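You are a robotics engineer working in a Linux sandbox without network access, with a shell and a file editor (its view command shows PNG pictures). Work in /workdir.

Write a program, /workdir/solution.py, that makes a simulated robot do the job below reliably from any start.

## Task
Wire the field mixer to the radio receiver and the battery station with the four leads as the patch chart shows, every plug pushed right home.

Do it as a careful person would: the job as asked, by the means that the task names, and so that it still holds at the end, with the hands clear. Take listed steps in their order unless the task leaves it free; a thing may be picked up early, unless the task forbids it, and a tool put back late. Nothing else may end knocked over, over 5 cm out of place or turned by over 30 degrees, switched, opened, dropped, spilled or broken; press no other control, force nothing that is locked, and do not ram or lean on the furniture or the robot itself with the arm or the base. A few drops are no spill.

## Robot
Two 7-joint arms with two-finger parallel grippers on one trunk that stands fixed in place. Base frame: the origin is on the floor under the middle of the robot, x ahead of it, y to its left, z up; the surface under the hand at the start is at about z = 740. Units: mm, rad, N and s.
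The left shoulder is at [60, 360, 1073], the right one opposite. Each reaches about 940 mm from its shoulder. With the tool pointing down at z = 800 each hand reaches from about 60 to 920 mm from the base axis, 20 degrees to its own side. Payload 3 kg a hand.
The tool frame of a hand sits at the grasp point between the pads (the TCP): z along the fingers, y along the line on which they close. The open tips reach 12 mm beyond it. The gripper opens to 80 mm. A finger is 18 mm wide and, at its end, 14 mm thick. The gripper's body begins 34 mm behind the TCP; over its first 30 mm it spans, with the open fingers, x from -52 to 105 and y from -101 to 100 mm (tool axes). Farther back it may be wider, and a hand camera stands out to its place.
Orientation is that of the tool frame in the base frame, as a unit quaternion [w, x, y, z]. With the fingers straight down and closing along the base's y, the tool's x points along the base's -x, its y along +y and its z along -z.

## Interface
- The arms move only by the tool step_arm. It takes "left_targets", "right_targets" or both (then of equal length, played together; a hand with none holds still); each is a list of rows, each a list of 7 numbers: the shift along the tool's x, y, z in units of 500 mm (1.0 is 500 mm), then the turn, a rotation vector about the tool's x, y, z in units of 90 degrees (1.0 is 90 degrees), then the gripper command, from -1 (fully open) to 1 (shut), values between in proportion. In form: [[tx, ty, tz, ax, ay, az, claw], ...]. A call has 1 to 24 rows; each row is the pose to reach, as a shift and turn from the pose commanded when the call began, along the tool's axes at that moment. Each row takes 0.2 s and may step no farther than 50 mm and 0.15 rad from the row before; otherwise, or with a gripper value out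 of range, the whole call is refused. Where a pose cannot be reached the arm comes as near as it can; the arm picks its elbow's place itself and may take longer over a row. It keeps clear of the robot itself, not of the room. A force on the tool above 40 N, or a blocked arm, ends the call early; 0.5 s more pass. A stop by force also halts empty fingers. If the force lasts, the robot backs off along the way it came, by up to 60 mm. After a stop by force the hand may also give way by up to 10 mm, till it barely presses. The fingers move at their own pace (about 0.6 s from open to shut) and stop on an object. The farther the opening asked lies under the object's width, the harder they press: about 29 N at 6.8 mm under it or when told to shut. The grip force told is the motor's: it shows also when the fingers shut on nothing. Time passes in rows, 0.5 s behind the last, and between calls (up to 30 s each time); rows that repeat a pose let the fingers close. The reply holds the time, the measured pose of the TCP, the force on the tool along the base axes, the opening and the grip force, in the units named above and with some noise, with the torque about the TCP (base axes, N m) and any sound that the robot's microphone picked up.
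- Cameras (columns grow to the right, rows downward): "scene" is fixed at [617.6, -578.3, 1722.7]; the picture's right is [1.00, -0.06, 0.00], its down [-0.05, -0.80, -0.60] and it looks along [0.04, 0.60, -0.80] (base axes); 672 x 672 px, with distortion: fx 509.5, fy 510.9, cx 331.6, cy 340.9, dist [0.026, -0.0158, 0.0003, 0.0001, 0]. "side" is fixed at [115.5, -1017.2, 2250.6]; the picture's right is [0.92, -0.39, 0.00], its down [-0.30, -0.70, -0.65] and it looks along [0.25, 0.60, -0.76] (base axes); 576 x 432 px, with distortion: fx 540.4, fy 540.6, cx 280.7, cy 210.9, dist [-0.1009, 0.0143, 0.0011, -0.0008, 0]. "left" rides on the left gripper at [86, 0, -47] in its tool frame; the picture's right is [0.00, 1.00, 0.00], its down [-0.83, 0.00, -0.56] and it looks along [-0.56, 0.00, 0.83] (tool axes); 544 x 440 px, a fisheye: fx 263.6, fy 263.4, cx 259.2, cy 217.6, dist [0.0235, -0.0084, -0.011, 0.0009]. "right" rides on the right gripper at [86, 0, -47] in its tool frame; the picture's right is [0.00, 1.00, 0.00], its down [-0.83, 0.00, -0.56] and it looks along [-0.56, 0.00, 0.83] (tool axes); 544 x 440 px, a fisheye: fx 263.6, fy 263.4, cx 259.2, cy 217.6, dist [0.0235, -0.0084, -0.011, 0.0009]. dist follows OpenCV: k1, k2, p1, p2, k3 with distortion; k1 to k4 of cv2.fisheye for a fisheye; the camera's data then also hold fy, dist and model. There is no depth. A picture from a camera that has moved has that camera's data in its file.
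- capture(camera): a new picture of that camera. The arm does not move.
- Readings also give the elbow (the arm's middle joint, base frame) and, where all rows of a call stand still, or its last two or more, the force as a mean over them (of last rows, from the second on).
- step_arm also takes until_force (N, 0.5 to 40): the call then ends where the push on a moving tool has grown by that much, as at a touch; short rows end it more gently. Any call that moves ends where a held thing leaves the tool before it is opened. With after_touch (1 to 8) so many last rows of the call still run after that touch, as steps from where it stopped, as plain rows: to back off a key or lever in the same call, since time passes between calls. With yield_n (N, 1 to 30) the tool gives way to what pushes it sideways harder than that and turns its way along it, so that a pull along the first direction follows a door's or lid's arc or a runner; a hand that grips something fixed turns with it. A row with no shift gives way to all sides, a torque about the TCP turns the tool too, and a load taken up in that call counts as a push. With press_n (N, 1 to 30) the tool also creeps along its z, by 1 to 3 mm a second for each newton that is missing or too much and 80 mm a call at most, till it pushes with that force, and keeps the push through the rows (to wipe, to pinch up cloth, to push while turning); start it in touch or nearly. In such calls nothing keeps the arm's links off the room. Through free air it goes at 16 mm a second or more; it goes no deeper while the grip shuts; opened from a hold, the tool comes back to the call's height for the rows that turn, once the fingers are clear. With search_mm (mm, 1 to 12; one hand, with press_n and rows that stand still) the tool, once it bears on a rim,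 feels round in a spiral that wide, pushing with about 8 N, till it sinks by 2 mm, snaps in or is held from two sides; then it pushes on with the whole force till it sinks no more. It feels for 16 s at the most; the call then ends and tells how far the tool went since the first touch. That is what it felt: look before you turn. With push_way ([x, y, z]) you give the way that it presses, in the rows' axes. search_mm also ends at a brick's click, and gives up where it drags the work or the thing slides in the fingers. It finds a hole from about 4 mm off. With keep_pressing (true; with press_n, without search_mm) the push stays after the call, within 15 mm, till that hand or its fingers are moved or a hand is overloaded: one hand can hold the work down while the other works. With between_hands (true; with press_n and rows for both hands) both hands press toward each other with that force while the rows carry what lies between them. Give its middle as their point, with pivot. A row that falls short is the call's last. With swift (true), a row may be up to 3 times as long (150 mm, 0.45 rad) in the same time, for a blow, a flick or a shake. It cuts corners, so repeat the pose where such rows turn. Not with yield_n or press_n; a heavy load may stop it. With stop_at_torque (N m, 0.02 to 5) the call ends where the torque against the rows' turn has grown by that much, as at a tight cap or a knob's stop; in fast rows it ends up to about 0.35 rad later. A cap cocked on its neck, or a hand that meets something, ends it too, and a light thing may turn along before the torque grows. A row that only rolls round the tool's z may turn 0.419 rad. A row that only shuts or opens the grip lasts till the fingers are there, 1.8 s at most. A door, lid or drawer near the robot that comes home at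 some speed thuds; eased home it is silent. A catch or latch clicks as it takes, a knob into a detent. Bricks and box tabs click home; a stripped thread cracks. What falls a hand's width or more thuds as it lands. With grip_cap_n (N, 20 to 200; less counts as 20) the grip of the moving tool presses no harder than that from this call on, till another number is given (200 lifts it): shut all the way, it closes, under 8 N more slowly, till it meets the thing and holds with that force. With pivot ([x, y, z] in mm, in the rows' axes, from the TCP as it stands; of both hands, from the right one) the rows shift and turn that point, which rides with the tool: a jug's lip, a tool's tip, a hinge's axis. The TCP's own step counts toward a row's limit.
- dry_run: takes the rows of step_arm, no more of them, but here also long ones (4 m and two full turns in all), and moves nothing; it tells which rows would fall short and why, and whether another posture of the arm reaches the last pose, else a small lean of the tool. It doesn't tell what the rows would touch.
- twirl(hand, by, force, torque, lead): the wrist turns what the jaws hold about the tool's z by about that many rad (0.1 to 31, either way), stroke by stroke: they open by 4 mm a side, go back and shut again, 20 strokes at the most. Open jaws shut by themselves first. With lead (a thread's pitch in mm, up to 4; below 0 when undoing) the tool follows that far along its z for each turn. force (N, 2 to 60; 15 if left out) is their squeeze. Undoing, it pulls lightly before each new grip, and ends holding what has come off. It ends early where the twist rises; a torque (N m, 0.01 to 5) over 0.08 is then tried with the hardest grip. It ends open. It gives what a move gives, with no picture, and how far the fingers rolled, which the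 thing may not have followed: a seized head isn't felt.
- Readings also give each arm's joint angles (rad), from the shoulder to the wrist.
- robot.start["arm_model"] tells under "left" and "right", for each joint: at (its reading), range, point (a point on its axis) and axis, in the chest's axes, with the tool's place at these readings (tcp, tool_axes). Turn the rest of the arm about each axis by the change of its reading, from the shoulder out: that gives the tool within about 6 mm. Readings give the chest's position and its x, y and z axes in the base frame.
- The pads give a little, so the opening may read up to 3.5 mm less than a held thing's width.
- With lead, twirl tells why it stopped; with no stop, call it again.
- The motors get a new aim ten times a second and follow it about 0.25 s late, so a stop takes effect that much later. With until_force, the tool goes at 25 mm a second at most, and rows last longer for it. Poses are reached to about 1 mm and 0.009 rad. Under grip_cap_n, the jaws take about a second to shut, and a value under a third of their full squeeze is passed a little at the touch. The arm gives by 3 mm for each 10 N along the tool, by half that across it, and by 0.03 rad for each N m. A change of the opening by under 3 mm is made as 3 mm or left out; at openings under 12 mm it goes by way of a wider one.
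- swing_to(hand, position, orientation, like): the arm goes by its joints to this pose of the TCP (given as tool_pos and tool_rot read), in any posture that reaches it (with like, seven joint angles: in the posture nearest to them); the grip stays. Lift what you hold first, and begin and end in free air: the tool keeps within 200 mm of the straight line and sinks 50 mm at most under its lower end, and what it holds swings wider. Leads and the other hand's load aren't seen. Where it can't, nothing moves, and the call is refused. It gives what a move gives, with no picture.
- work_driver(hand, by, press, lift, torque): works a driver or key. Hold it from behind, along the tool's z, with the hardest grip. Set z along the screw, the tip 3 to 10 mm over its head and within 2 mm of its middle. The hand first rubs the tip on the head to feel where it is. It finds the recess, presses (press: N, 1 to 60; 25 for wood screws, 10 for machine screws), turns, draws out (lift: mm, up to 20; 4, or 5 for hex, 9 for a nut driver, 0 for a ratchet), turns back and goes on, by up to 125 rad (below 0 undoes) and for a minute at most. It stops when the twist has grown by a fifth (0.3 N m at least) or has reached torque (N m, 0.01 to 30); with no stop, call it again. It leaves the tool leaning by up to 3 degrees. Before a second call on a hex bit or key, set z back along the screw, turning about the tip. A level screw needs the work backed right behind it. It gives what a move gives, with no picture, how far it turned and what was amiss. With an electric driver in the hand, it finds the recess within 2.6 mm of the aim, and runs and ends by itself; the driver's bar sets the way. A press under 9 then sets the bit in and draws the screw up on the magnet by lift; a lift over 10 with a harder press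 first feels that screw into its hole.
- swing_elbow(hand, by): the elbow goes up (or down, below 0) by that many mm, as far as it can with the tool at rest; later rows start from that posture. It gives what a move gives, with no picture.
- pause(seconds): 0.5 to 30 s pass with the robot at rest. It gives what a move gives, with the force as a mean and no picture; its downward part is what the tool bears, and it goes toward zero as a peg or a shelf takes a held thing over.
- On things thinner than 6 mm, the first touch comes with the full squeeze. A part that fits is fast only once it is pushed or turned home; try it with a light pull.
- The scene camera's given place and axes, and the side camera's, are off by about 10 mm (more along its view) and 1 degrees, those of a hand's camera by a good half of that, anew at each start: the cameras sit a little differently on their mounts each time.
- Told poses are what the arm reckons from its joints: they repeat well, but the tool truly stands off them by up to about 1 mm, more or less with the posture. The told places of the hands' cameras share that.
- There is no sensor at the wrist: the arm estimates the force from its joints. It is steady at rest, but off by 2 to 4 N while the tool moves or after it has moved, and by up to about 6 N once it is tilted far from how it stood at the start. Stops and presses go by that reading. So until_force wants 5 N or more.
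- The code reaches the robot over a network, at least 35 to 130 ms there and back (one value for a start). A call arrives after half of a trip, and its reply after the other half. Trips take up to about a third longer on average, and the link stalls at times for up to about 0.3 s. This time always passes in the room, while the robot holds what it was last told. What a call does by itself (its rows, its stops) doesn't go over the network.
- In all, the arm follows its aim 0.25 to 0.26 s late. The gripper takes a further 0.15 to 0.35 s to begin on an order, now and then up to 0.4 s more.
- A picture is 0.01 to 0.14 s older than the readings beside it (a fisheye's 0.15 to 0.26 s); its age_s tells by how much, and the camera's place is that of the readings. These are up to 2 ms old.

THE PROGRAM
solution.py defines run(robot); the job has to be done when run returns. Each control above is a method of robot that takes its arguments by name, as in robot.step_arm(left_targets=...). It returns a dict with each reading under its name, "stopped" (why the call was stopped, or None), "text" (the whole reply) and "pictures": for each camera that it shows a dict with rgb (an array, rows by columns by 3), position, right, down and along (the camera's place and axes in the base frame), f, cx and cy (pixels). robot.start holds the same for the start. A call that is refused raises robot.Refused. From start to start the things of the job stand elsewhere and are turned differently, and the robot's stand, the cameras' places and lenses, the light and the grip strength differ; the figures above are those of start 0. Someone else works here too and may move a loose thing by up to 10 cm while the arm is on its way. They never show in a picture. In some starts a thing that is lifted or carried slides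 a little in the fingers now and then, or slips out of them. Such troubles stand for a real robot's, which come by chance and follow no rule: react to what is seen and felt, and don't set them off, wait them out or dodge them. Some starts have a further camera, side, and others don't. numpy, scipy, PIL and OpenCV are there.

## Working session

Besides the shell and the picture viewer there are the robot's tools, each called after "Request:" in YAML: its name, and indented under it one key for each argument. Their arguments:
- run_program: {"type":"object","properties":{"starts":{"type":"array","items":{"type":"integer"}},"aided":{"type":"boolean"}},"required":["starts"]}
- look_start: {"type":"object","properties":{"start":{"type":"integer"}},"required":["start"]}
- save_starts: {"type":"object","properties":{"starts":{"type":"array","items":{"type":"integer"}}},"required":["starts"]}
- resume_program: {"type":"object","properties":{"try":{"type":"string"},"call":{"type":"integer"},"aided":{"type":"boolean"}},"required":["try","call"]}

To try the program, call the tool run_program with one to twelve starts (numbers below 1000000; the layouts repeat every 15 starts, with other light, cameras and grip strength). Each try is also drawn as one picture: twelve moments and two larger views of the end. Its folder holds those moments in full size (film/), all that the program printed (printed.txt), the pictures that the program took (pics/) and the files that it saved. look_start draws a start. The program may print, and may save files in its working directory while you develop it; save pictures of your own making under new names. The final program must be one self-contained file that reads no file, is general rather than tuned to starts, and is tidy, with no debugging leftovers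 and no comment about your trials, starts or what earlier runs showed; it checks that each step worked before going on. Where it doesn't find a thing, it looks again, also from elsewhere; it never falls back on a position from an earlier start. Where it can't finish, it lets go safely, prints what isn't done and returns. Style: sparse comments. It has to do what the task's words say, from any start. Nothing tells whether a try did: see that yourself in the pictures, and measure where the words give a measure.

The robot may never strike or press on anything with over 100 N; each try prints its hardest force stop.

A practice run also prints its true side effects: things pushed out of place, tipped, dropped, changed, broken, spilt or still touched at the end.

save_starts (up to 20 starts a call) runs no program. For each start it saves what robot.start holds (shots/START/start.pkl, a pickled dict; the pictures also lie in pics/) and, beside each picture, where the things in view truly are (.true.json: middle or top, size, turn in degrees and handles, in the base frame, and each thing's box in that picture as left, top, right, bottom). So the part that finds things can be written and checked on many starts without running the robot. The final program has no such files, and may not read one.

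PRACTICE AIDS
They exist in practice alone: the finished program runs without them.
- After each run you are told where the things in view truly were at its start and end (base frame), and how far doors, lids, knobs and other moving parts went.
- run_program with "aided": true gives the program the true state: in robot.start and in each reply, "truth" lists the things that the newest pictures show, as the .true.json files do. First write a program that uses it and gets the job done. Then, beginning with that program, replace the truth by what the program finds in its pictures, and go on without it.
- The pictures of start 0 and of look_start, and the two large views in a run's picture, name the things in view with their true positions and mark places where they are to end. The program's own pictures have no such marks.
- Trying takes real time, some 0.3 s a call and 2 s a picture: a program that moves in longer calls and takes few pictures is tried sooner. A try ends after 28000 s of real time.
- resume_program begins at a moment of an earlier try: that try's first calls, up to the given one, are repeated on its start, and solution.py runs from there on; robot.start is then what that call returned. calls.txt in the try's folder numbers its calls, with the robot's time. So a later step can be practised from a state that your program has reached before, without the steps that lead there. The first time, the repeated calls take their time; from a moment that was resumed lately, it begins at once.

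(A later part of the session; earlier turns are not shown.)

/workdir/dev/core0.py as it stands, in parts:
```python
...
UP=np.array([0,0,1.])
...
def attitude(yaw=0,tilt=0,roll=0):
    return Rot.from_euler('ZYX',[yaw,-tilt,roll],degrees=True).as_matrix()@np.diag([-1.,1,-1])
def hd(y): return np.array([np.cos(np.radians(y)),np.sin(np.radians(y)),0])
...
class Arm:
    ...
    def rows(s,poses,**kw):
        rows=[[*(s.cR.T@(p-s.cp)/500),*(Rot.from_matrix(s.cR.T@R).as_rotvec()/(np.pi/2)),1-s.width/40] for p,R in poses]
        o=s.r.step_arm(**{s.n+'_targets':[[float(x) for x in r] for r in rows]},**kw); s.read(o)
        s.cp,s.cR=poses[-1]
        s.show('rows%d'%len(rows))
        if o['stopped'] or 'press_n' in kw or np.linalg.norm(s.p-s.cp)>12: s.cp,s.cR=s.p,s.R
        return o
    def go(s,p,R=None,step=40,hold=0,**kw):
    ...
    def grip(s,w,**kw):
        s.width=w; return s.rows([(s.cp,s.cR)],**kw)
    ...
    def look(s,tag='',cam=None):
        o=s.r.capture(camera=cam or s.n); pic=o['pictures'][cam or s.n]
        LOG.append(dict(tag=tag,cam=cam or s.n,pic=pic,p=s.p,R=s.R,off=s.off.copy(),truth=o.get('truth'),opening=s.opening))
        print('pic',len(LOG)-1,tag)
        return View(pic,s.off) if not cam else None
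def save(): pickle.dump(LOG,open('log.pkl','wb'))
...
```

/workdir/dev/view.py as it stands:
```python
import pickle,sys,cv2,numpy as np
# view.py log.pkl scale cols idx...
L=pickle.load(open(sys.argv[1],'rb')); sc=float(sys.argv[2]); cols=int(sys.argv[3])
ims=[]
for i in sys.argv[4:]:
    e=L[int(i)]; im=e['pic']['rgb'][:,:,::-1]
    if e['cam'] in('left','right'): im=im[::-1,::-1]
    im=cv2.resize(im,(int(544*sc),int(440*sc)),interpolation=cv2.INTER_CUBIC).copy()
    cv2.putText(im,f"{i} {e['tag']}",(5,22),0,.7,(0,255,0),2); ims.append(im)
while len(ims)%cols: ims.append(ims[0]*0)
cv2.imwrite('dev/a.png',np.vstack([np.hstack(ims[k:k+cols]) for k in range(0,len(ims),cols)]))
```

View /workdir/dev/a.png

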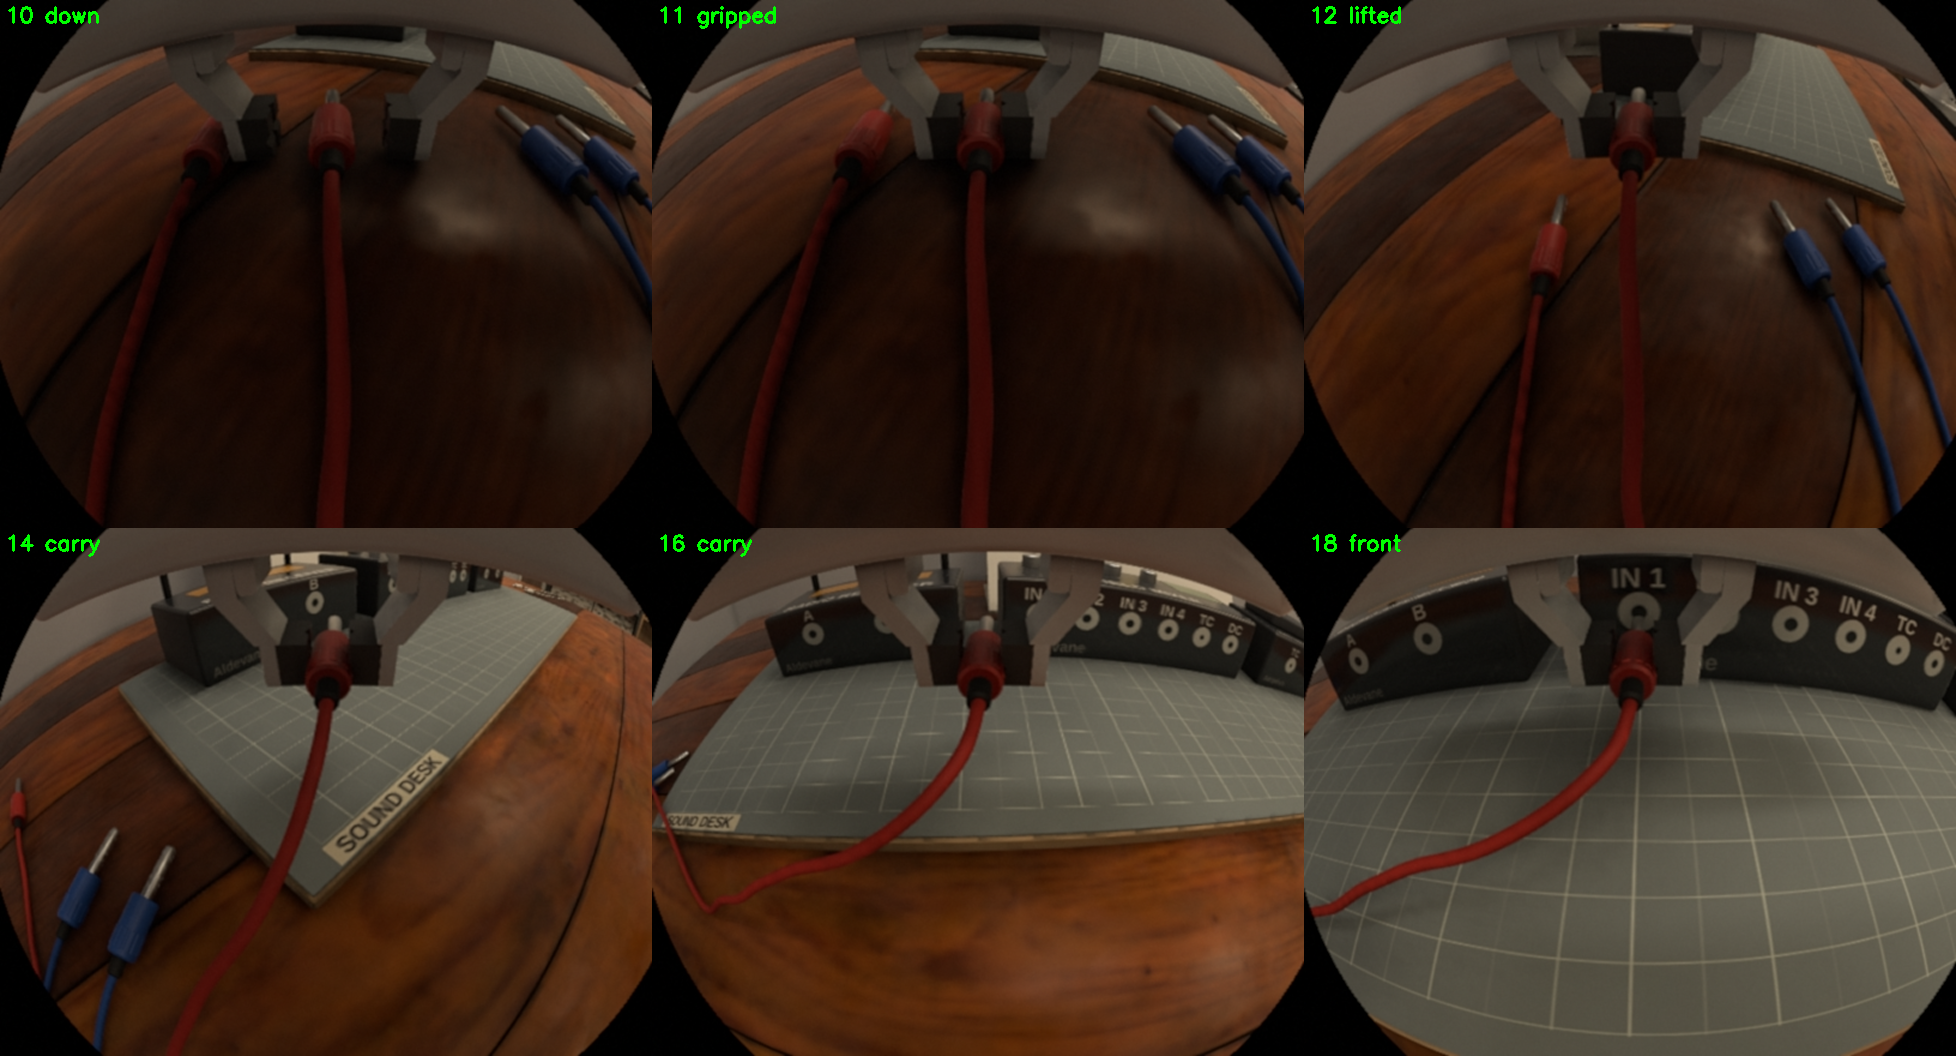

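View /workdir/dev/b.png

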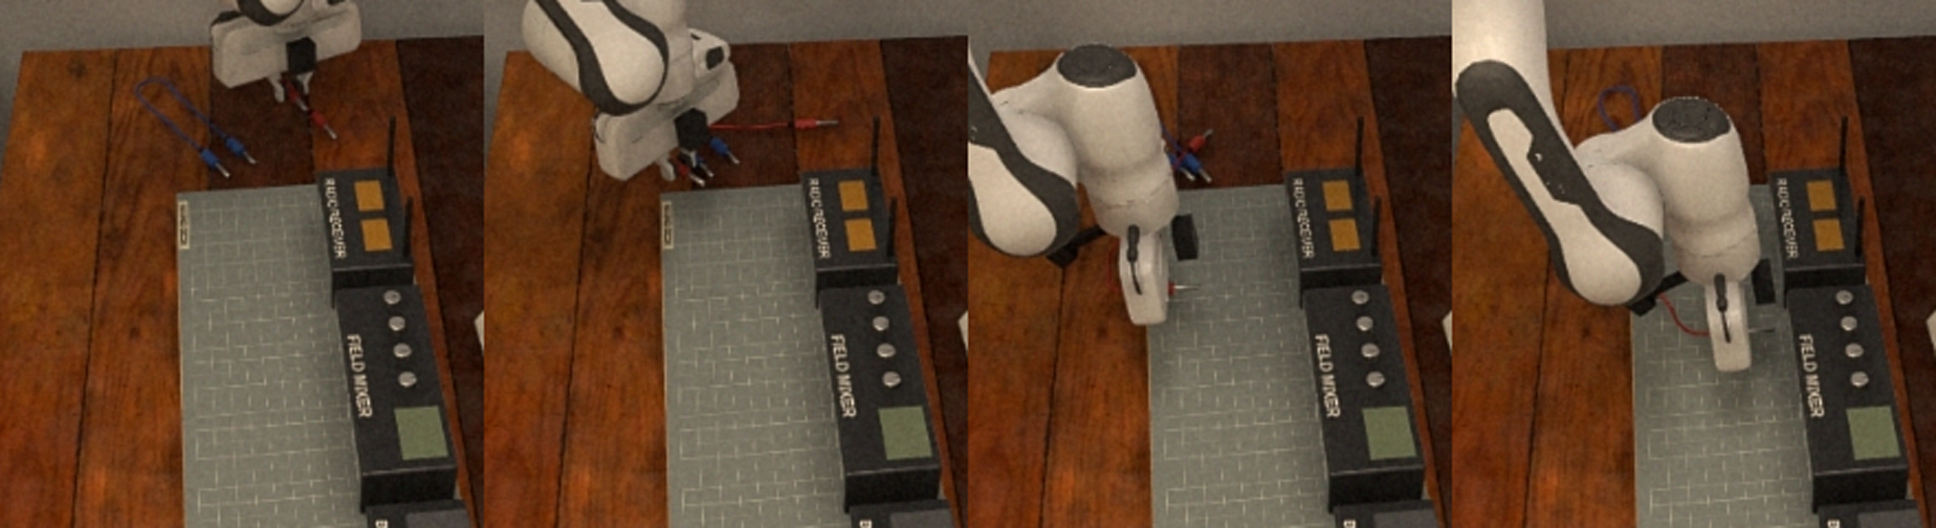

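```bash
cd /workdir; tail -4 runs/003_start0/calls.txt; cat dev/core0.py > solution.py; cat >> solution.py <<'E'
def run(robot):
    L=Arm(robot,'left'); L.width=0
    L.off[:]=[-3.97,-3.37,-6.94,*np.radians([-0.11,0.43,-0.53])]
    pan=np.array([681.65,210.04,790.91,2.19]); n=hd(pan[3]); a=hd(pan[3]+90)
    S=pan[:3]+a*100; R=attitude(pan[3],6)
    L.cp=S-n*60+[0,0,7.5]; L.cR=R
    for dy,dz in [(6,0),(4,0),(3,0),(2,0),(1,0),(0,0),(-1,0),(-2,0),(-3,0),(-4,0),(0,3),(0,2),(0,1),(0,-1),(0,-2),(0,-3)]:
        P=S+a*dy+[0,0,6+dz]
        print('=== try',dy,dz)
        L.go(P-n*54,R,hold=2)
        L.go(P-n*36,R,step=2,until_force=7)
        print('   REL',(L.p-S)@np.array([n,a,UP]).T)
        if dy==6: L.look('touch')
        L.go(P-n*54,R,step=10)
    save()
E
```

```text
41 48.4 s step_arm
42 49.5 s pause
43 49.5 s capture
44 49.6 s capture
```

Request:
resume_program:
  try: "runs/003_start0"
  call: 42
  aided: true

```text
start 0: the program ran to its end; ended at 116 s after 49 calls; force stops 0; side effects: wr red lead a is still touched; picture: runs/004_start0/film.png
truly, at the start (base frame, mm): red lead middle [612.0, 847.0, 743.0]; red plug middle [650.0, 720.0, 747.0], turned 24.0 degrees; red plug middle [688.0, 738.0, 747.0], turned 24.0 degrees; blue lead middle [483.0, 786.0, 743.0]; blue plug middle [537.0, 665.0, 747.0], turned 32.0 degrees; blue plug middle [572.0, 688.0, 747.0], turned 32.0 degrees; yellow lead middle [851.0, -386.0, 743.0]; yellow plug middle [849.0, -261.0, 746.0], turned 173.0 degrees; yellow plug middle [891.0, -267.0, 746.0], turned 173.0 degrees; white lead middle [644.0, -414.0, 743.0]; white plug middle [671.0, -294.0, 746.0], turned 158.0 degrees; white plug middle [709.0, -310.0, 746.0], turned 158.0 degrees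; radio receiver middle [722.0, 466.0, 826.0], turned -88.0 degrees; battery station middle [741.0, -38.0, 797.0], turned -88.0 degrees; work board middle [647.0, 208.0, 745.0], turned -88.0 degrees; field mixer middle [732.0, 211.0, 793.0], turned -88.0 degrees
truly, at the end (base frame, mm): red lead middle [542.0, 469.0, 762.0]; red plug middle [635.0, 308.0, 787.0], turned 51.0 degrees; red plug middle [542.0, 693.0, 749.0], turned 152.0 degrees; blue lead middle [485.0, 758.0, 743.0]; blue plug middle [531.0, 647.0, 747.0], turned 28.0 degrees; blue plug middle [555.0, 636.0, 747.0], turned -161.0 degrees; yellow lead middle [851.0, -386.0, 743.0]; yellow plug middle [849.0, -261.0, 746.0], turned 173.0 degrees; yellow plug middle [891.0, -267.0, 746.0], turned 173.0 degrees; white lead middle [644.0, -414.0, 743.0]; white plug middle [671.0, -294.0, 746.0], turned 158.0 degrees; white plug middle [709.0, -310.0, 746.0], turned 158.0 degrees; work board middle [647.0, 208.0, 745.0], turned -88.0 degrees; field mixer middle [732.0, 211.0, 793.0], turned -88.0 degrees; radio receiver middle [722.0, 466.0, 826.0], turned -88.0 degrees; patch chart middle [957.0, 150.0, 873.0], turned -86.0 degrees
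e now lies on the row's line, as far along as the tool got"]
   REL [-43.54   0.5    8.19]
rows2 t 99.5 [623.7 307.4 799.5] err [-0.17 -0.5   0.59] [ 2.52 -6.08  0.1 ] F [ 1.2 -1.  -1.7] T [0.1, 0.22, -0.08] op 12.8 29.6 []
=== try 0 1
rows3 t 100.7 [623.8 307.6 798.6] err [-0.07 -0.3   0.69] [ 2.52 -6.08  0.1 ] F [ 1.5 -2.  -1.4] T [0.13, 0.18, 0.06] op 12.8 29.0 []
rows9 t 103.1 [642.1 308.2 797.7] err [ 0.25 -0.39 -0.21] [ 2.52 -5.97  0.1 ] F [-1.7 -1.1 -4.6] T [0.06, -0.13, 0.05] op 12.8 28.7 []
   REL [-35.77  -0.4    6.79]
rows2 t 104.1 [624.1 307.8 797.9] err [ 0.23 -0.1  -0.01] [ 2.52 -6.08  0.1 ] F [ 1.3  0.  -2.9] T [0.17, 0.23, -0.07] op 12.8 29.7 []
=== try 0 -1
rows3 t 105.3 [624.4 307.9 796.4] err [ 0.53 -0.    0.49] [ 2.52 -6.08  0.1 ] F [ 1.  -0.9 -2.4] T [0.18, 0.13, -0.05] op 12.8 28.8 []
rows9 t 107.2 [634.4 308.3 796.9] err [-7.45 -0.29  0.99] [ 2.52 -6.2   0.09] F [ 0.4 -1.7 -3.2] T [0.37, -0.01, -0.05] op 12.6 29.3 ["stopped in row 7 (left hand): the force on the tool changed by as much as was asked; the commanded pose now lies on the row's line, as far along as the tool got"]
   REL [-43.46  -0.01   5.99]
rows2 t 108.2 [623.1 307.5 795. ] err [-0.77 -0.4  -0.91] [ 1.95 -6.08  0.13] F [-0.1 -1.6 -1.2] T [0.2, -0.15, 0.12] op 12.6 29.1 []
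=== try 0 -2
rows3 t 109.4 [623.4 307.8 794. ] err [-0.47 -0.1  -0.91] [ 1.95 -6.08  0.13] F [-0.5 -3.1 -1.9] T [0.28, -0.16, 0.09] op 12.6 29.0 []
rows9 t 111.4 [633.  308.3 794.3] err [-8.85 -0.29 -0.61] [ 1.95 -6.08  0.13] F [-0.5  1.6 -2.7] T [-0.15, -0.07, -0.1] op 12.6 29.1 ["stopped in row 7 (left hand): the force on the tool changed by as much as was asked; the commanded pose now lies on the row's line, as far along as the tool got"]
   REL [-44.86   0.05   3.39]
rows1 t 112.2 [624.5 307.6 795.2] err [ 0.63 -0.3   0.29] [ 1.95 -6.08  0.13] F [ 1.7 -1.1 -3.3] T [0.28, 0.15, 0.09] op 12.6 28.6 []
=== try 0 -3
rows3 t 113.4 [624.6 307.6 794.1] err [ 0.73 -0.3   0.19] [ 1.95 -6.08  0.13] F [ 1.4 -0.1 -1.7] T [0.1, 0.13, 0.02] op 12.6 28.3 []
rows9 t 115.5 [633.2 307.8 793. ] err [-8.65 -0.79 -0.91] [ 1.95 -6.08  0.13] F [ 0.  -0.6 -2.7] T [0.22, -0.04, -0.06] op 12.6 28.5 ["stopped in row 7 (left hand): the force on the tool changed by as much as was asked; the commanded pose now lies on the row's line, as far along as the tool got"]
   REL [-44.68  -0.46   2.09]
rows1 t 116.2 [623.6 307.6 794.5] err [-0.27 -0.3   0.59] [ 2.52 -6.08  0.1 ] F [ 0.7 -1.3 -2.8] T [0.12, -0.02, -0.13] op 12.6 28.6 []
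```

```bash
cd /workdir; grep -A3 "=== try" runs/004_start0/printed.txt | grep -E "===|REL|rows9" | sed -E 's/\["stopped.*/STOP/' | cut -c1-150 | paste - - - | awk '{$1="";$2="";print}' | sed -E 's/rows9 t [0-9.]+ \[[^]]*\] err \[[^]]*\] \[[^]]*\]//'; python3 - <<'E'
import pickle,cv2,numpy as np
L=pickle.load(open('/workdir/runs/003_start0/log.pkl','rb'))
M=pickle.load(open('/workdir/runs/004_start0/log.pkl','rb'))
ims=[e['pic']['rgb'][::-1,::-1,::-1][20:170,215:335] for e in (L[12],L[18],M[0])]
im=np.hstack(ims).astype(np.float32); im=(255*(im/160).clip(0,1)**.7).astype(np.uint8)
cv2.imwrite('/workdir/dev/b.png',cv2.resize(im,None,fx=5,fy=5,interpolation=cv2.INTER_CUBIC))
E
```

```text
  6 0  F [-1.3 -1.7 1.3] T [0.18, -0.18, 0.23] op 12.8 29.1 STOP REL [-45.13 5.96 5.49]
  4 0  F [ 0.4 -0.9 -2. ] T [0.02, 0.28, -0.03] op 12.8 28.9 STOP REL [-45.4 4.17 5.89]
  3 0  F [-0.3 -2. -2. ] T [0.07, -0.12, 0.0] op 12.8 29.0 STOP REL [-44.57 2.44 6.09]
  2 0  F [-0.2 -2.7 0. ] T [0.13, 0.02, 0.0] op 12.8 28.8 STOP REL [-44.38 2.03 5.79]
  1 0  F [-0.1 -1.6 -1.8] T [-0.11, 0.03, -0.16] op 12.8 29.3 STOP REL [-40.45 0.18 6.69]
  0 0  F [ 0.5 0.8 -0.7] T [-0.09, -0.08, 0.0] op 12.8 29.2 STOP REL [-43.34 0.49 5.69]
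  -1 0  F [-1.5 -1.1 0.6] T [0.01, -0.22, -0.07] op 12.8 28.6 STOP REL [-42.35 0.25 5.59]
  -2 0  F [ 0.4 -1.2 -1.4] T [0.07, 0.07, 0.08] op 12.8 29.2 STOP REL [-43.94 -2.09 6.09]
  -3 0  F [-1.5 -1. -2.4] T [0.12, 0.02, -0.1] op 12.8 29.1 STOP REL [-44.88 -3.15 5.79]
  -4 0  F [-0.5 0.4 -0.7] T [-0.11, -0.25, -0.01] op 12.8 29.3 STOP REL [-45.04 -4.55 6.19]
  0 3  F [ 0.2 -0.5 -3.2] T [0.19, 0.12, -0.11] op 12.8 28.8 STOP REL [-43.66 0.1 8.09]
  0 2  F [ 1.1 0. -1.7] T [-0.09, 0.05, 0.07] op 12.8 28.6 STOP REL [-43.54 0.5 8.19]
  0 1  F [-1.7 -1.1 -4.6] T [0.06, -0.13, 0.05] op 12.8 28.7 [] REL [-35.77 -0.4 6.79]
  0 -1  F [ 0.4 -1.7 -3.2] T [0.37, -0.01, -0.05] op 12.6 29.3 STOP REL [-43.46 -0.01 5.99]
  0 -2  F [-0.5 1.6 -2.7] T [-0.15, -0.07, -0.1] op 12.6 29.1 STOP REL [-44.86 0.05 3.39]
  0 -3  F [ 0. -0.6 -2.7] T [0.22, -0.04, -0.06] op 12.6 28.5 STOP REL [-44.68 -0.46 2.09]
```

View /workdir/dev/b.png

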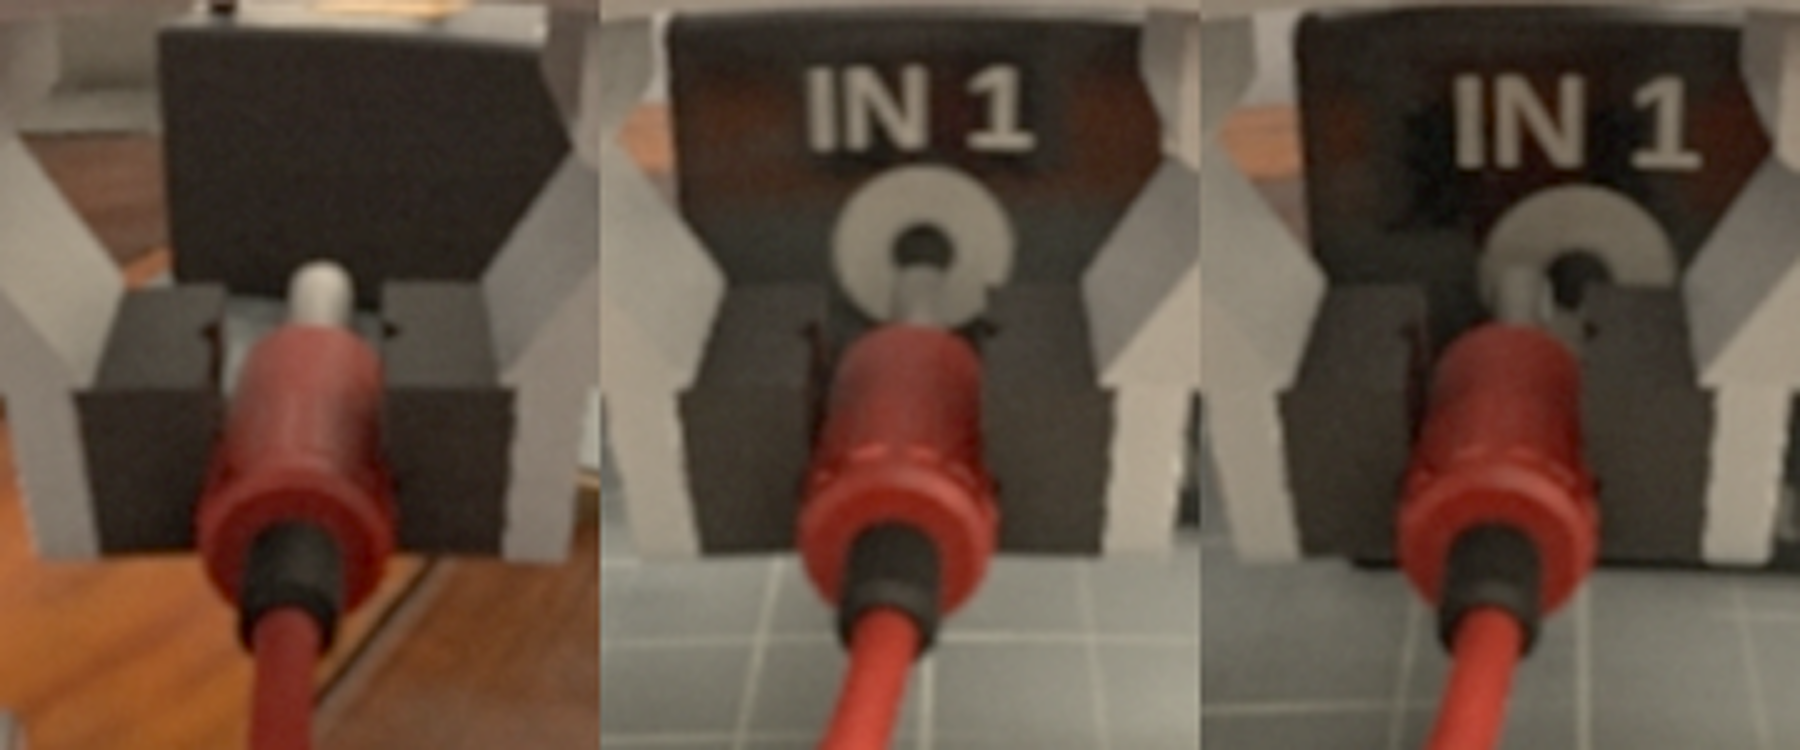

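```bash
cd /workdir; cat dev/core0.py > solution.py; cat >> solution.py <<'E'
def run(robot):
    L=Arm(robot,'left'); L.width=0
    L.off[:]=[-3.97,-3.37,-6.94,*np.radians([-0.11,0.43,-0.53])]
    pan=np.array([681.65,210.04,790.91,2.19]); n=hd(pan[3]); a=hd(pan[3]+90)
    S=pan[:3]+a*100; R=attitude(pan[3],6)
    L.cp=S-n*60+[0,0,7.5]; L.cR=R
    def rel(t): 
        M=np.array([n,a,UP]).T
        print('#',t,(L.p-S)@M,'F',L.F@M,L.opening,[l for l in L.o['text'].split('\n') if not l.startswith(('t:','left','right','chest'))])
    for dy,dz in [(3,0),(-2,-2)]:
        P=S+a*dy+[0,0,6.8+dz]
        L.go(P-n*50,R,hold=2); rel('pre')
        L.rows([(L.cp,L.cR)]*2,press_n=10,search_mm=5,push_way=[float(x) for x in L.cR.T@n]); rel('search')
        L.look('s')
        L.go(L.p-n*40,R,step=5); rel('back')
        L.look('b')
    P=S+[0,0,6.8]
    L.go(P-n*50,R,hold=2); rel('pre')
    for d in np.arange(46,6,-2):
        o=L.go(P-n*d,R,hold=2); rel(d)
        if o['stopped']: break
    L.look('in')
    L.go(P-n*15,R,hold=2); rel('relax')
    L.grip(26); L.look('open')
    L.go(L.cp+[0,0,40],hold=2); L.look('up')
    L.go(S-n*60-a*60+[0,0,50],attitude(40,10),hold=2); L.look('side')
    save()
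E
```

```text
(no output)
```

Request:
resume_program:
  try: "runs/003_start0"
  call: 42
  aided: true

```text
start 0: the program ran to its end; ended at 100 s after 39 calls; force stops 0; side effects: none; picture: runs/005_start0/film.png
truly, at the start (base frame, mm): red lead middle [612.0, 847.0, 743.0]; red plug middle [650.0, 720.0, 747.0], turned 24.0 degrees; red plug middle [688.0, 738.0, 747.0], turned 24.0 degrees; blue lead middle [483.0, 786.0, 743.0]; blue plug middle [537.0, 665.0, 747.0], turned 32.0 degrees; blue plug middle [572.0, 688.0, 747.0], turned 32.0 degrees; yellow lead middle [851.0, -386.0, 743.0]; yellow plug middle [849.0, -261.0, 746.0], turned 173.0 degrees; yellow plug middle [891.0, -267.0, 746.0], turned 173.0 degrees; white lead middle [644.0, -414.0, 743.0]; white plug middle [671.0, -294.0, 746.0], turned 158.0 degrees; white plug middle [709.0, -310.0, 746.0], turned 158.0 degrees; radio receiver middle [722.0, 466.0, 826.0], turned -88.0 degrees; battery station middle [741.0, -38.0, 797.0], turned -88.0 degrees; work board middle [647.0, 208.0, 745.0], turned -88.0 degrees; field mixer middle [732.0, 211.0, 793.0], turned -88.0 degrees
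truly, at the end (base frame, mm): red lead middle [559.0, 471.0, 763.0]; red plug middle [671.0, 312.0, 791.0], turned 109.0 degrees; red plug middle [542.0, 693.0, 749.0], turned 155.0 degrees; blue lead middle [485.0, 758.0, 743.0]; blue plug middle [531.0, 647.0, 747.0], turned -145.0 degrees; blue plug middle [555.0, 636.0, 747.0], turned 171.0 degrees; yellow lead middle [851.0, -386.0, 743.0]; yellow plug middle [849.0, -261.0, 746.0], turned 173.0 degrees; yellow plug middle [891.0, -267.0, 746.0], turned 173.0 degrees; white lead middle [644.0, -414.0, 743.0]; white plug middle [671.0, -294.0, 746.0], turned 158.0 degrees; white plug middle [709.0, -310.0, 746.0], turned 158.0 degrees; work board middle [647.0, 208.0, 745.0], turned -88.0 degrees; field mixer middle [736.0, 211.0, 793.0], turned -91.0 degrees; radio receiver middle [723.0, 466.0, 826.0], turned -88.0 degrees; battery station middle [741.0, -38.0, 797.0], turned -88.0 degrees
.1] T [0.13, -0.21, 0.07] op 12.6 29.3 []
# 26 [-27.46  -0.22   6.29] F [-7.99 -2.2   0.1 ] 12.6 []
rows3 t 84.3 [651.9 309.1 797.6] err [-1.95  0.05 -0.11] [ 2.08 -5.72 -0.33] F [-7.9 -2.5  0.2] T [0.12, 0.06, 0.06] op 12.6 28.7 []
# 24 [-25.94   0.12   6.69] F [-7.99 -2.2   0.2 ] 12.6 []
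rows3 t 85.5 [652.  309.1 797.6] err [-3.84 -0.03 -0.11] [ 2.08 -5.61 -0.33] F [-13.2  -2.4   1.8] T [0.12, 0.05, 0.1] op 12.6 28.8 []
# 22 [-25.84   0.12   6.69] F [-13.28  -1.89   1.8 ] 12.6 []
rows3 t 86.7 [652.6 308.8 797.6] err [-5.24 -0.4  -0.11] [ 2.07 -5.5  -0.21] F [-16.9  -2.5   3.5] T [0.22, 0.03, 0.11] op 12.6 28.9 []
# 20 [-25.25  -0.2    6.69] F [-16.98  -1.85   3.5 ] 12.6 []
rows3 t 87.9 [654.7 309.3 797.6] err [-5.14  0.02 -0.11] [ 2.07 -5.38 -0.21] F [-17.4  -1.2   3.5] T [0.15, 0.14, 0.1] op 12.8 28.9 []
# 18 [-23.14   0.22   6.69] F [-17.43  -0.53   3.5 ] 12.8 []
rows3 t 89.1 [656.8 309.8 797.6] err [-5.04  0.44 -0.11] [ 2.07 -5.38 -0.21] F [-18.9   0.7   3.2] T [0.1, 0.03, -0.06] op 12.8 29.6 []
# 16 [-21.02   0.64   6.69] F [-18.86   1.42   3.2 ] 12.8 []
rows3 t 90.2 [659.1 310.4 797.5] err [-4.74  0.97 -0.21] [ 1.96 -5.38 -0.21] F [-16.7   0.3   4.2] T [0.06, 0.22, -0.1] op 12.8 29.3 []
# 14 [-18.7    1.15   6.59] F [-16.68   0.94   4.2 ] 12.8 []
rows3 t 91.4 [660.5 310.6 797.6] err [-5.34  1.09 -0.11] [ 1.96 -5.38 -0.21] F [-17.8   1.3   4.1] T [0.03, 0.13, -0.1] op 12.8 28.9 []
# 12 [-17.29   1.29   6.69] F [-17.74   1.98   4.1 ] 12.8 []
rows3 t 92.6 [663.  311.  797.3] err [-4.84  1.42 -0.41] [ 1.96 -5.38 -0.21] F [-16.9   1.4   2.8] T [0.11, 0.12, -0.12] op 12.8 29.1 []
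# 10 [-14.78   1.6    6.39] F [-16.83   2.04   2.8 ] 12.8 []
rows3 t 93.8 [664.8 311.6 797.3] err [-5.03  1.94 -0.41] [ 1.84 -5.27 -0.08] F [-16.6   2.8   1. ] T [0.16, -0.01, -0.35] op 12.8 28.9 []
# 8 [-12.96   2.13   6.39] F [-16.48   3.43   1.  ] 12.8 []
pic 4 in
rows3 t 95.1 [664.7 311.6 797.3] err [ 1.86  2.21 -0.41] [ 1.84 -5.84 -0.09] F [ 3.5  2.4 -3.7] T [0.23, 0.04, -0.39] op 12.8 29.1 []
# relax [-13.06   2.13   6.39] F [ 3.59  2.26 -3.7 ] 12.8 []
rows1 t 96.7 [664.7 311.7 797.3] err [ 1.86  2.31 -0.41] [ 1.95 -5.73 -0.1 ] F [-0.5 -0.9 -3.9] T [0.17, -0.1, -0.11] op 25.8 0.1 []
pic 5 open
rows3 t 98.0 [663.2 309.8 838.2] err [0.36 0.41 0.49] [ 2.42 -6.08 -0.13] F [ 2.4  1.  -2.5] T [-0.12, 0.14, -0.13] op 25.8 0.0 []
pic 6 up
rows8 t 100.3 [620.1 247.9 840.9] err [-0.07  0.18 -0.01] [40.28 -9.7   0.11] F [ 0.4  0.5 -1.2] T [-0.08, 0.07, 0.11] op 25.8 0.0 []
pic 7 side
```

```bash
cd /workdir; grep "^#" runs/005_start0/printed.txt; python3 dev/view.py runs/005_start0/log.pkl 1.1 3 0 1 4 5 6 7
```

```text
# pre [-51.35   3.1    6.29] F [-1.13 -0.86 -2.1 ] 12.8 []
# search [-24.64   0.07   7.59] F [-0.33 -0.89 -1.7 ] 12.6 ['the left tool went since the first touch: [20.4, -2.4, 1.7]', 'stopped in row 2 (left hand): it sank and bears again, or is held from two sides; the commanded pose is now the measured one']
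# back [-64.27   0.09   7.99] F [ 1.56 -1.16 -0.8 ] 12.6 []
# pre [-49.93  -1.76   5.19] F [-0.42 -0.58 -0.5 ] 12.6 []
# search [-24.17  -0.64   7.69] F [-1.63 -0.74 -2.2 ] 12.6 ['the left tool went since the first touch: [18.9, 1.8, 2.4]', 'stopped in row 2 (left hand): it sank and bears again, or is held from two sides; the commanded pose is now the measured one']
# back [-63.9   -0.73   7.49] F [ 0.8   0.07 -1.5 ] 12.6 []
# pre [-49.76   0.03   6.29] F [-0.61 -0.28 -2.3 ] 12.6 []
# 46 [-45.67  -0.22   6.29] F [-1.21 -0.35 -1.7 ] 12.6 []
# 44 [-43.78  -0.39   5.99] F [-0.76 -1.67 -1.1 ] 12.6 []
# 42 [-41.86  -0.07   6.29] F [ 0.01  0.3  -1.4 ] 12.6 []
# 40 [-40.17  -0.23   6.69] F [-0.52 -0.48 -1.4 ] 12.6 []
# 38 [-37.35   0.06   6.89] F [ 0.23 -1.71  0.8 ] 12.6 []
# 36 [-35.76  -0.1    6.79] F [-0.71 -0.17  0.1 ] 12.6 []
# 34 [-33.96  -0.27   6.59] F [-0.22 -0.59 -0.5 ] 12.6 []
# 32 [-32.96  -0.21   6.59] F [-4.37 -1.63  0.2 ] 12.6 []
# 30 [-31.96  -0.25   6.59] F [-6.33 -0.76  0.9 ] 12.6 []
# 28 [-29.66  -0.23   6.49] F [-7.49 -2.22  0.4 ] 12.6 []
# 26 [-27.46  -0.22   6.29] F [-7.99 -2.2   0.1 ] 12.6 []
# 24 [-25.94   0.12   6.69] F [-7.99 -2.2   0.2 ] 12.6 []
# 22 [-25.84   0.12   6.69] F [-13.28  -1.89   1.8 ] 12.6 []
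# 20 [-25.25  -0.2    6.69] F [-16.98  -1.85   3.5 ] 12.6 []
# 18 [-23.14   0.22   6.69] F [-17.43  -0.53   3.5 ] 12.8 []
# 16 [-21.02   0.64   6.69] F [-18.86   1.42   3.2 ] 12.8 []
# 14 [-18.7    1.15   6.59] F [-16.68   0.94   4.2 ] 12.8 []
# 12 [-17.29   1.29   6.69] F [-17.74   1.98   4.1 ] 12.8 []
# 10 [-14.78   1.6    6.39] F [-16.83   2.04   2.8 ] 12.8 []
# 8 [-12.96   2.13   6.39] F [-16.48   3.43   1.  ] 12.8 []
# relax [-13.06   2.13   6.39] F [ 3.59  2.26 -3.7 ] 12.8 []
```

View /workdir/dev/a.png

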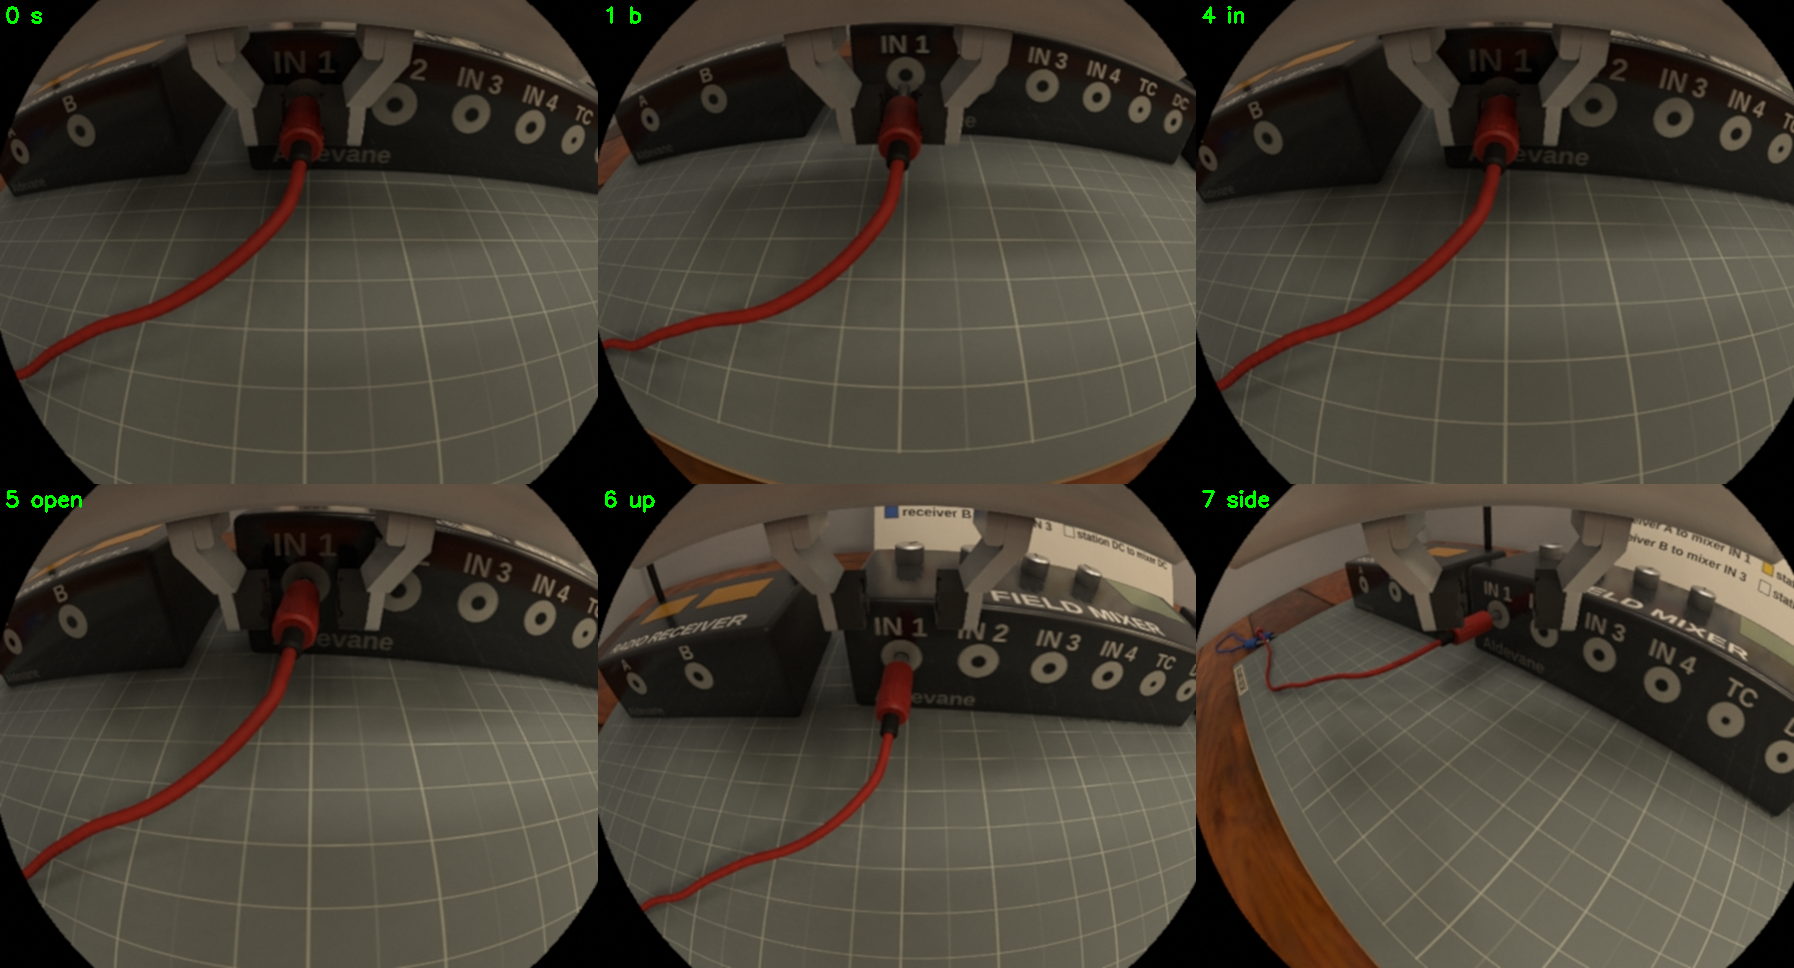

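```bash
cd /workdir; cat dev/core0.py > solution.py; cat >> solution.py <<'E'
def run(robot):
    L=Arm(robot,'left'); L.width=0
    L.off[:]=[-3.97,-3.37,-6.94,*np.radians([-0.11,0.43,-0.53])]
    pan=np.array([681.65,210.04,790.91,2.19]); n=hd(pan[3]); a=hd(pan[3]+90)
    S=pan[:3]+a*100; R=attitude(pan[3],6)
    L.cp=S-n*60+[0,0,7.5]; L.cR=R
    S=pan[:3]+a*20
    def rel(t): 
        M=np.array([n,a,UP]).T
        print('#',t,(L.p-S)@M,'F',L.F@M,L.opening,[l for l in L.o['text'].split('\n') if not l.startswith(('t:','left','right','chest'))])
    P=S+[0,0,6.8]
    L.go(P-n*60-a*60,R,hold=2)
    L.go(P-n*50,R,hold=2); rel('pre')
    L.rows([(L.cp,L.cR)]*2,press_n=5,search_mm=5,push_way=[float(x) for x in L.cR.T@n]); rel('search')
    P=L.p.copy()
    for d in np.arange(0,24,1.):
        o=L.go(P+n*d,R,hold=2); rel(d)
        if o['stopped']: break
    L.look('in')
    L.go(L.p,R,hold=2); rel('relax')
    L.grip(26); L.look('open')
    L.go(L.cp+[0,0,40],hold=2); L.look('up')
    L.go(S-n*70-a*30+[0,0,50],attitude(60,0),hold=2); L.look('side')
    L.go(S-n*40-a*0+[0,0,90],attitude(80,0),hold=2); L.look('side')
    save()
E
```

```text
(no output)
```

Request:
resume_program:
  try: "runs/003_start0"
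  call: 42
  aided: true

```text
start 0: the program ran to its end; ended at 97 s after 37 calls; force stops 1, the hardest at 40 N; side effects: none; picture: runs/006_start0/film.png
truly, at the start (base frame, mm): red lead middle [612.0, 847.0, 743.0]; red plug middle [650.0, 720.0, 747.0], turned 24.0 degrees; red plug middle [688.0, 738.0, 747.0], turned 24.0 degrees; blue lead middle [483.0, 786.0, 743.0]; blue plug middle [537.0, 665.0, 747.0], turned 32.0 degrees; blue plug middle [572.0, 688.0, 747.0], turned 32.0 degrees; yellow lead middle [851.0, -386.0, 743.0]; yellow plug middle [849.0, -261.0, 746.0], turned 173.0 degrees; yellow plug middle [891.0, -267.0, 746.0], turned 173.0 degrees; white lead middle [644.0, -414.0, 743.0]; white plug middle [671.0, -294.0, 746.0], turned 158.0 degrees; white plug middle [709.0, -310.0, 746.0], turned 158.0 degrees; radio receiver middle [722.0, 466.0, 826.0], turned -88.0 degrees; battery station middle [741.0, -38.0, 797.0], turned -88.0 degrees; work board middle [647.0, 208.0, 745.0], turned -88.0 degrees; field mixer middle [732.0, 211.0, 793.0], turned -88.0 degrees
truly, at the end (base frame, mm): red lead middle [575.0, 406.0, 764.0]; red plug middle [677.0, 229.0, 791.0], turned -115.0 degrees; blue lead middle [487.0, 759.0, 743.0]; yellow lead middle [851.0, -386.0, 743.0]; yellow plug middle [849.0, -261.0, 746.0], turned 173.0 degrees; yellow plug middle [891.0, -267.0, 746.0], turned 173.0 degrees; white lead middle [644.0, -414.0, 743.0]; white plug middle [671.0, -294.0, 746.0], turned 158.0 degrees; white plug middle [709.0, -310.0, 746.0], turned 158.0 degrees; field mixer middle [732.0, 211.0, 793.0], turned -88.0 degrees; work board middle [647.0, 208.0, 745.0], turned -88.0 degrees;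 radio receiver middle [722.0, 466.0, 826.0], turned -88.0 degrees; battery station middle [741.0, -39.0, 797.0], turned -88.0 degrees; patch chart middle [957.0, 150.0, 873.0], turned -86.0 degrees
est at 40 N']
# 18.0 [-16.72  -0.69   6.99] F [-6.4   0.04 -1.6 ] 12.8 ['stops so far: 1, the hardest at 40 N']
rows3 t 83.2 [665.2 228.8 797.8] err [-0.99  0.47  0.1 ] [ 2.18 -5.73  0.01] F [-4.9  0.  -0.7] T [-0.09, 0.16, -0.01] op 12.8 29.1 ['heard: snap', 'stops so far: 1, the hardest at 40 N']
# 19.0 [-15.72  -0.63   6.89] F [-4.9   0.19 -0.7 ] 12.8 ['heard: snap', 'stops so far: 1, the hardest at 40 N']
rows3 t 84.4 [665.3 228.8 797.8] err [-1.89  0.44  0.1 ] [ 2.18 -5.73  0.01] F [-6.5  0.1 -0.1] T [-0.09, 0.15, -0.02] op 12.8 28.9 ['stops so far: 1, the hardest at 40 N']
# 20.0 [-15.62  -0.63   6.89] F [-6.49  0.35 -0.1 ] 12.8 ['stops so far: 1, the hardest at 40 N']
rows3 t 85.6 [666.1 228.7 797.9] err [-2.08  0.3   0.2 ] [ 2.18 -5.73  0.01] F [-8.4  1.3  0.4] T [-0.1, 0.25, -0.08] op 12.8 28.8 ['stops so far: 1, the hardest at 40 N']
# 21.0 [-14.83  -0.76   6.99] F [-8.34  1.62  0.4 ] 12.8 ['stops so far: 1, the hardest at 40 N']
rows3 t 86.8 [666.2 228.7 798. ] err [-2.98  0.26  0.3 ] [ 2.17 -5.62  0.12] F [-12.3   1.7   1.6] T [-0.11, 0.25, -0.07] op 12.8 28.3 ['stops so far: 1, the hardest at 40 N']
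# 22.0 [-14.73  -0.76   7.09] F [-12.23   2.17   1.6 ] 12.8 ['stops so far: 1, the hardest at 40 N']
rows3 t 88.0 [666.3 228.7 798. ] err [-3.88  0.22  0.3 ] [ 2.17 -5.62  0.12] F [-15.3   2.1   2.4] T [-0.13, 0.23, -0.07] op 12.8 29.3 ['stops so far: 1, the hardest at 40 N']
# 23.0 [-14.63  -0.77   7.09] F [-15.21   2.68   2.4 ] 12.8 ['stops so far: 1, the hardest at 40 N']
pic 0 in
rows3 t 89.3 [666.2 228.8 797.9] err [-0.1  0.1 -0.1] [ 2.18 -5.85  0.  ] F [-2.9  0.5 -1.3] T [-0.16, 0.3, -0.1] op 12.8 29.2 ['stops so far: 1, the hardest at 40 N']
# relax [-14.72  -0.66   6.99] F [-2.88  0.61 -1.3 ] 12.8 ['stops so far: 1, the hardest at 40 N']
rows1 t 90.9 [666.2 228.8 798. ] err [-0.1  0.1  0. ] [ 2.18 -5.85  0.  ] F [ 1.   0.5 -1.7] T [-0.14, 0.21, -0.07] op 25.7 0.0 ['stops so far: 1, the hardest at 40 N']
pic 1 open
rows3 t 92.2 [667.2 228.9 837.9] err [ 0.9  0.2 -0.1] [ 2.18 -5.85  0.  ] F [ 0.1 -1.7 -1.7] T [0.27, 0.07, -0.11] op 25.7 0.0 ['stops so far: 1, the hardest at 40 N']
pic 2 up
rows10 t 94.9 [613.  197.4 841.1] err [0.92 0.03 0.19] [60.   -0.21  0.14] F [ 1.  -0.3 -3.2] T [0.08, 0.13, 0.0] op 25.7 0.0 ['stops so far: 1, the hardest at 40 N']
pic 3 side
rows5 t 96.6 [641.5 229.  881.4] err [0.59 0.5  0.49] [80.02 -0.18 -0.15] F [ 0.8 -1.  -2. ] T [-0.04, -0.03, -0.06] op 25.7 0.0 ['stops so far: 1, the hardest at 40 N']
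pic 4 side
```

```bash
cd /workdir; grep "^#" runs/006_start0/printed.txt; python3 dev/view.py runs/006_start0/log.pkl 1.6 2 3 4
```

```text
# pre [-49.88  -4.12   7.69] F [ 0.83 -1.83 -2.8 ] 12.8 ['stops so far: 1, the hardest at 40 N']
# search [-33.75  -1.14   6.79] F [-2.13 -0.82 -1.7 ] 12.8 ['the left tool went since the first touch: [11.4, 3.3, -0.9]', 'stops so far: 1, the hardest at 40 N', 'stopped in row 2 (left hand): it sank and bears again, or is held from two sides; the commanded pose is now the measured one']
# 0.0 [-33.94  -0.83   6.79] F [-2.5  0.1 -1.8] 12.8 ['stops so far: 1, the hardest at 40 N']
# 1.0 [-33.44  -0.85   6.79] F [-5.37  0.81 -0.5 ] 12.8 ['stops so far: 1, the hardest at 40 N']
# 2.0 [-33.14  -0.66   6.89] F [-6.17  0.94 -0.4 ] 12.8 ['stops so far: 1, the hardest at 40 N']
# 3.0 [-30.53  -0.56   6.99] F [-2.93 -0.69  0.1 ] 12.8 ['stops so far: 1, the hardest at 40 N']
# 4.0 [-30.04  -0.78   6.79] F [-3.02 -0.58  0.  ] 12.8 ['stops so far: 1, the hardest at 40 N']
# 5.0 [-28.73  -0.73   7.09] F [-3.32 -0.37 -1.1 ] 12.8 ['stops so far: 1, the hardest at 40 N']
# 6.0 [-27.83  -0.56   6.99] F [-4.04 -0.85 -1.  ] 12.8 ['stops so far: 1, the hardest at 40 N']
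# 7.0 [-27.13  -0.59   6.89] F [-7.04 -0.83  0.2 ] 12.8 ['stops so far: 1, the hardest at 40 N']
# 8.0 [-26.83  -0.6    6.99] F [-8.34 -0.98  0.5 ] 12.8 ['stops so far: 1, the hardest at 40 N']
# 9.0 [-26.63  -0.61   6.99] F [-8.94 -0.76  0.7 ] 12.8 ['stops so far: 1, the hardest at 40 N']
# 10.0 [-26.04  -0.93   7.19] F [-11.02  -0.28   1.5 ] 12.8 ['stops so far: 1, the hardest at 40 N']
# 11.0 [-25.34  -0.86   6.99] F [-13.22  -0.29   1.4 ] 12.8 ['stops so far: 1, the hardest at 40 N']
# 12.0 [-25.14  -0.87   6.99] F [-14.12  -0.26   1.7 ] 12.8 ['stops so far: 1, the hardest at 40 N']
# 13.0 [-22.34  -0.87   6.89] F [-7.05  1.47  2.2 ] 12.8 ['stops so far: 1, the hardest at 40 N']
# 14.0 [-21.33  -0.81   6.89] F [-7.46  1.19  2.8 ] 12.8 ['stops so far: 1, the hardest at 40 N']
# 15.0 [-20.03  -0.66   6.99] F [-6.86  1.16  2.1 ] 12.8 ['stops so far: 1, the hardest at 40 N']
# 16.0 [-18.93  -0.7    6.99] F [-7.3   0.18  0.4 ] 12.8 ['stops so far: 1, the hardest at 40 N']
# 17.0 [-17.73  -0.75   6.99] F [-6.5   0.05 -0.3 ] 12.8 ['stops so far: 1, the hardest at 40 N']
# 18.0 [-16.72  -0.69   6.99] F [-6.4   0.04 -1.6 ] 12.8 ['stops so far: 1, the hardest at 40 N']
# 19.0 [-15.72  -0.63   6.89] F [-4.9   0.19 -0.7 ] 12.8 ['heard: snap', 'stops so far: 1, the hardest at 40 N']
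# 20.0 [-15.62  -0.63   6.89] F [-6.49  0.35 -0.1 ] 12.8 ['stops so far: 1, the hardest at 40 N']
# 21.0 [-14.83  -0.76   6.99] F [-8.34  1.62  0.4 ] 12.8 ['stops so far: 1, the hardest at 40 N']
# 22.0 [-14.73  -0.76   7.09] F [-12.23   2.17   1.6 ] 12.8 ['stops so far: 1, the hardest at 40 N']
# 23.0 [-14.63  -0.77   7.09] F [-15.21   2.68   2.4 ] 12.8 ['stops so far: 1, the hardest at 40 N']
# relax [-14.72  -0.66   6.99] F [-2.88  0.61 -1.3 ] 12.8 ['stops so far: 1, the hardest at 40 N']
```

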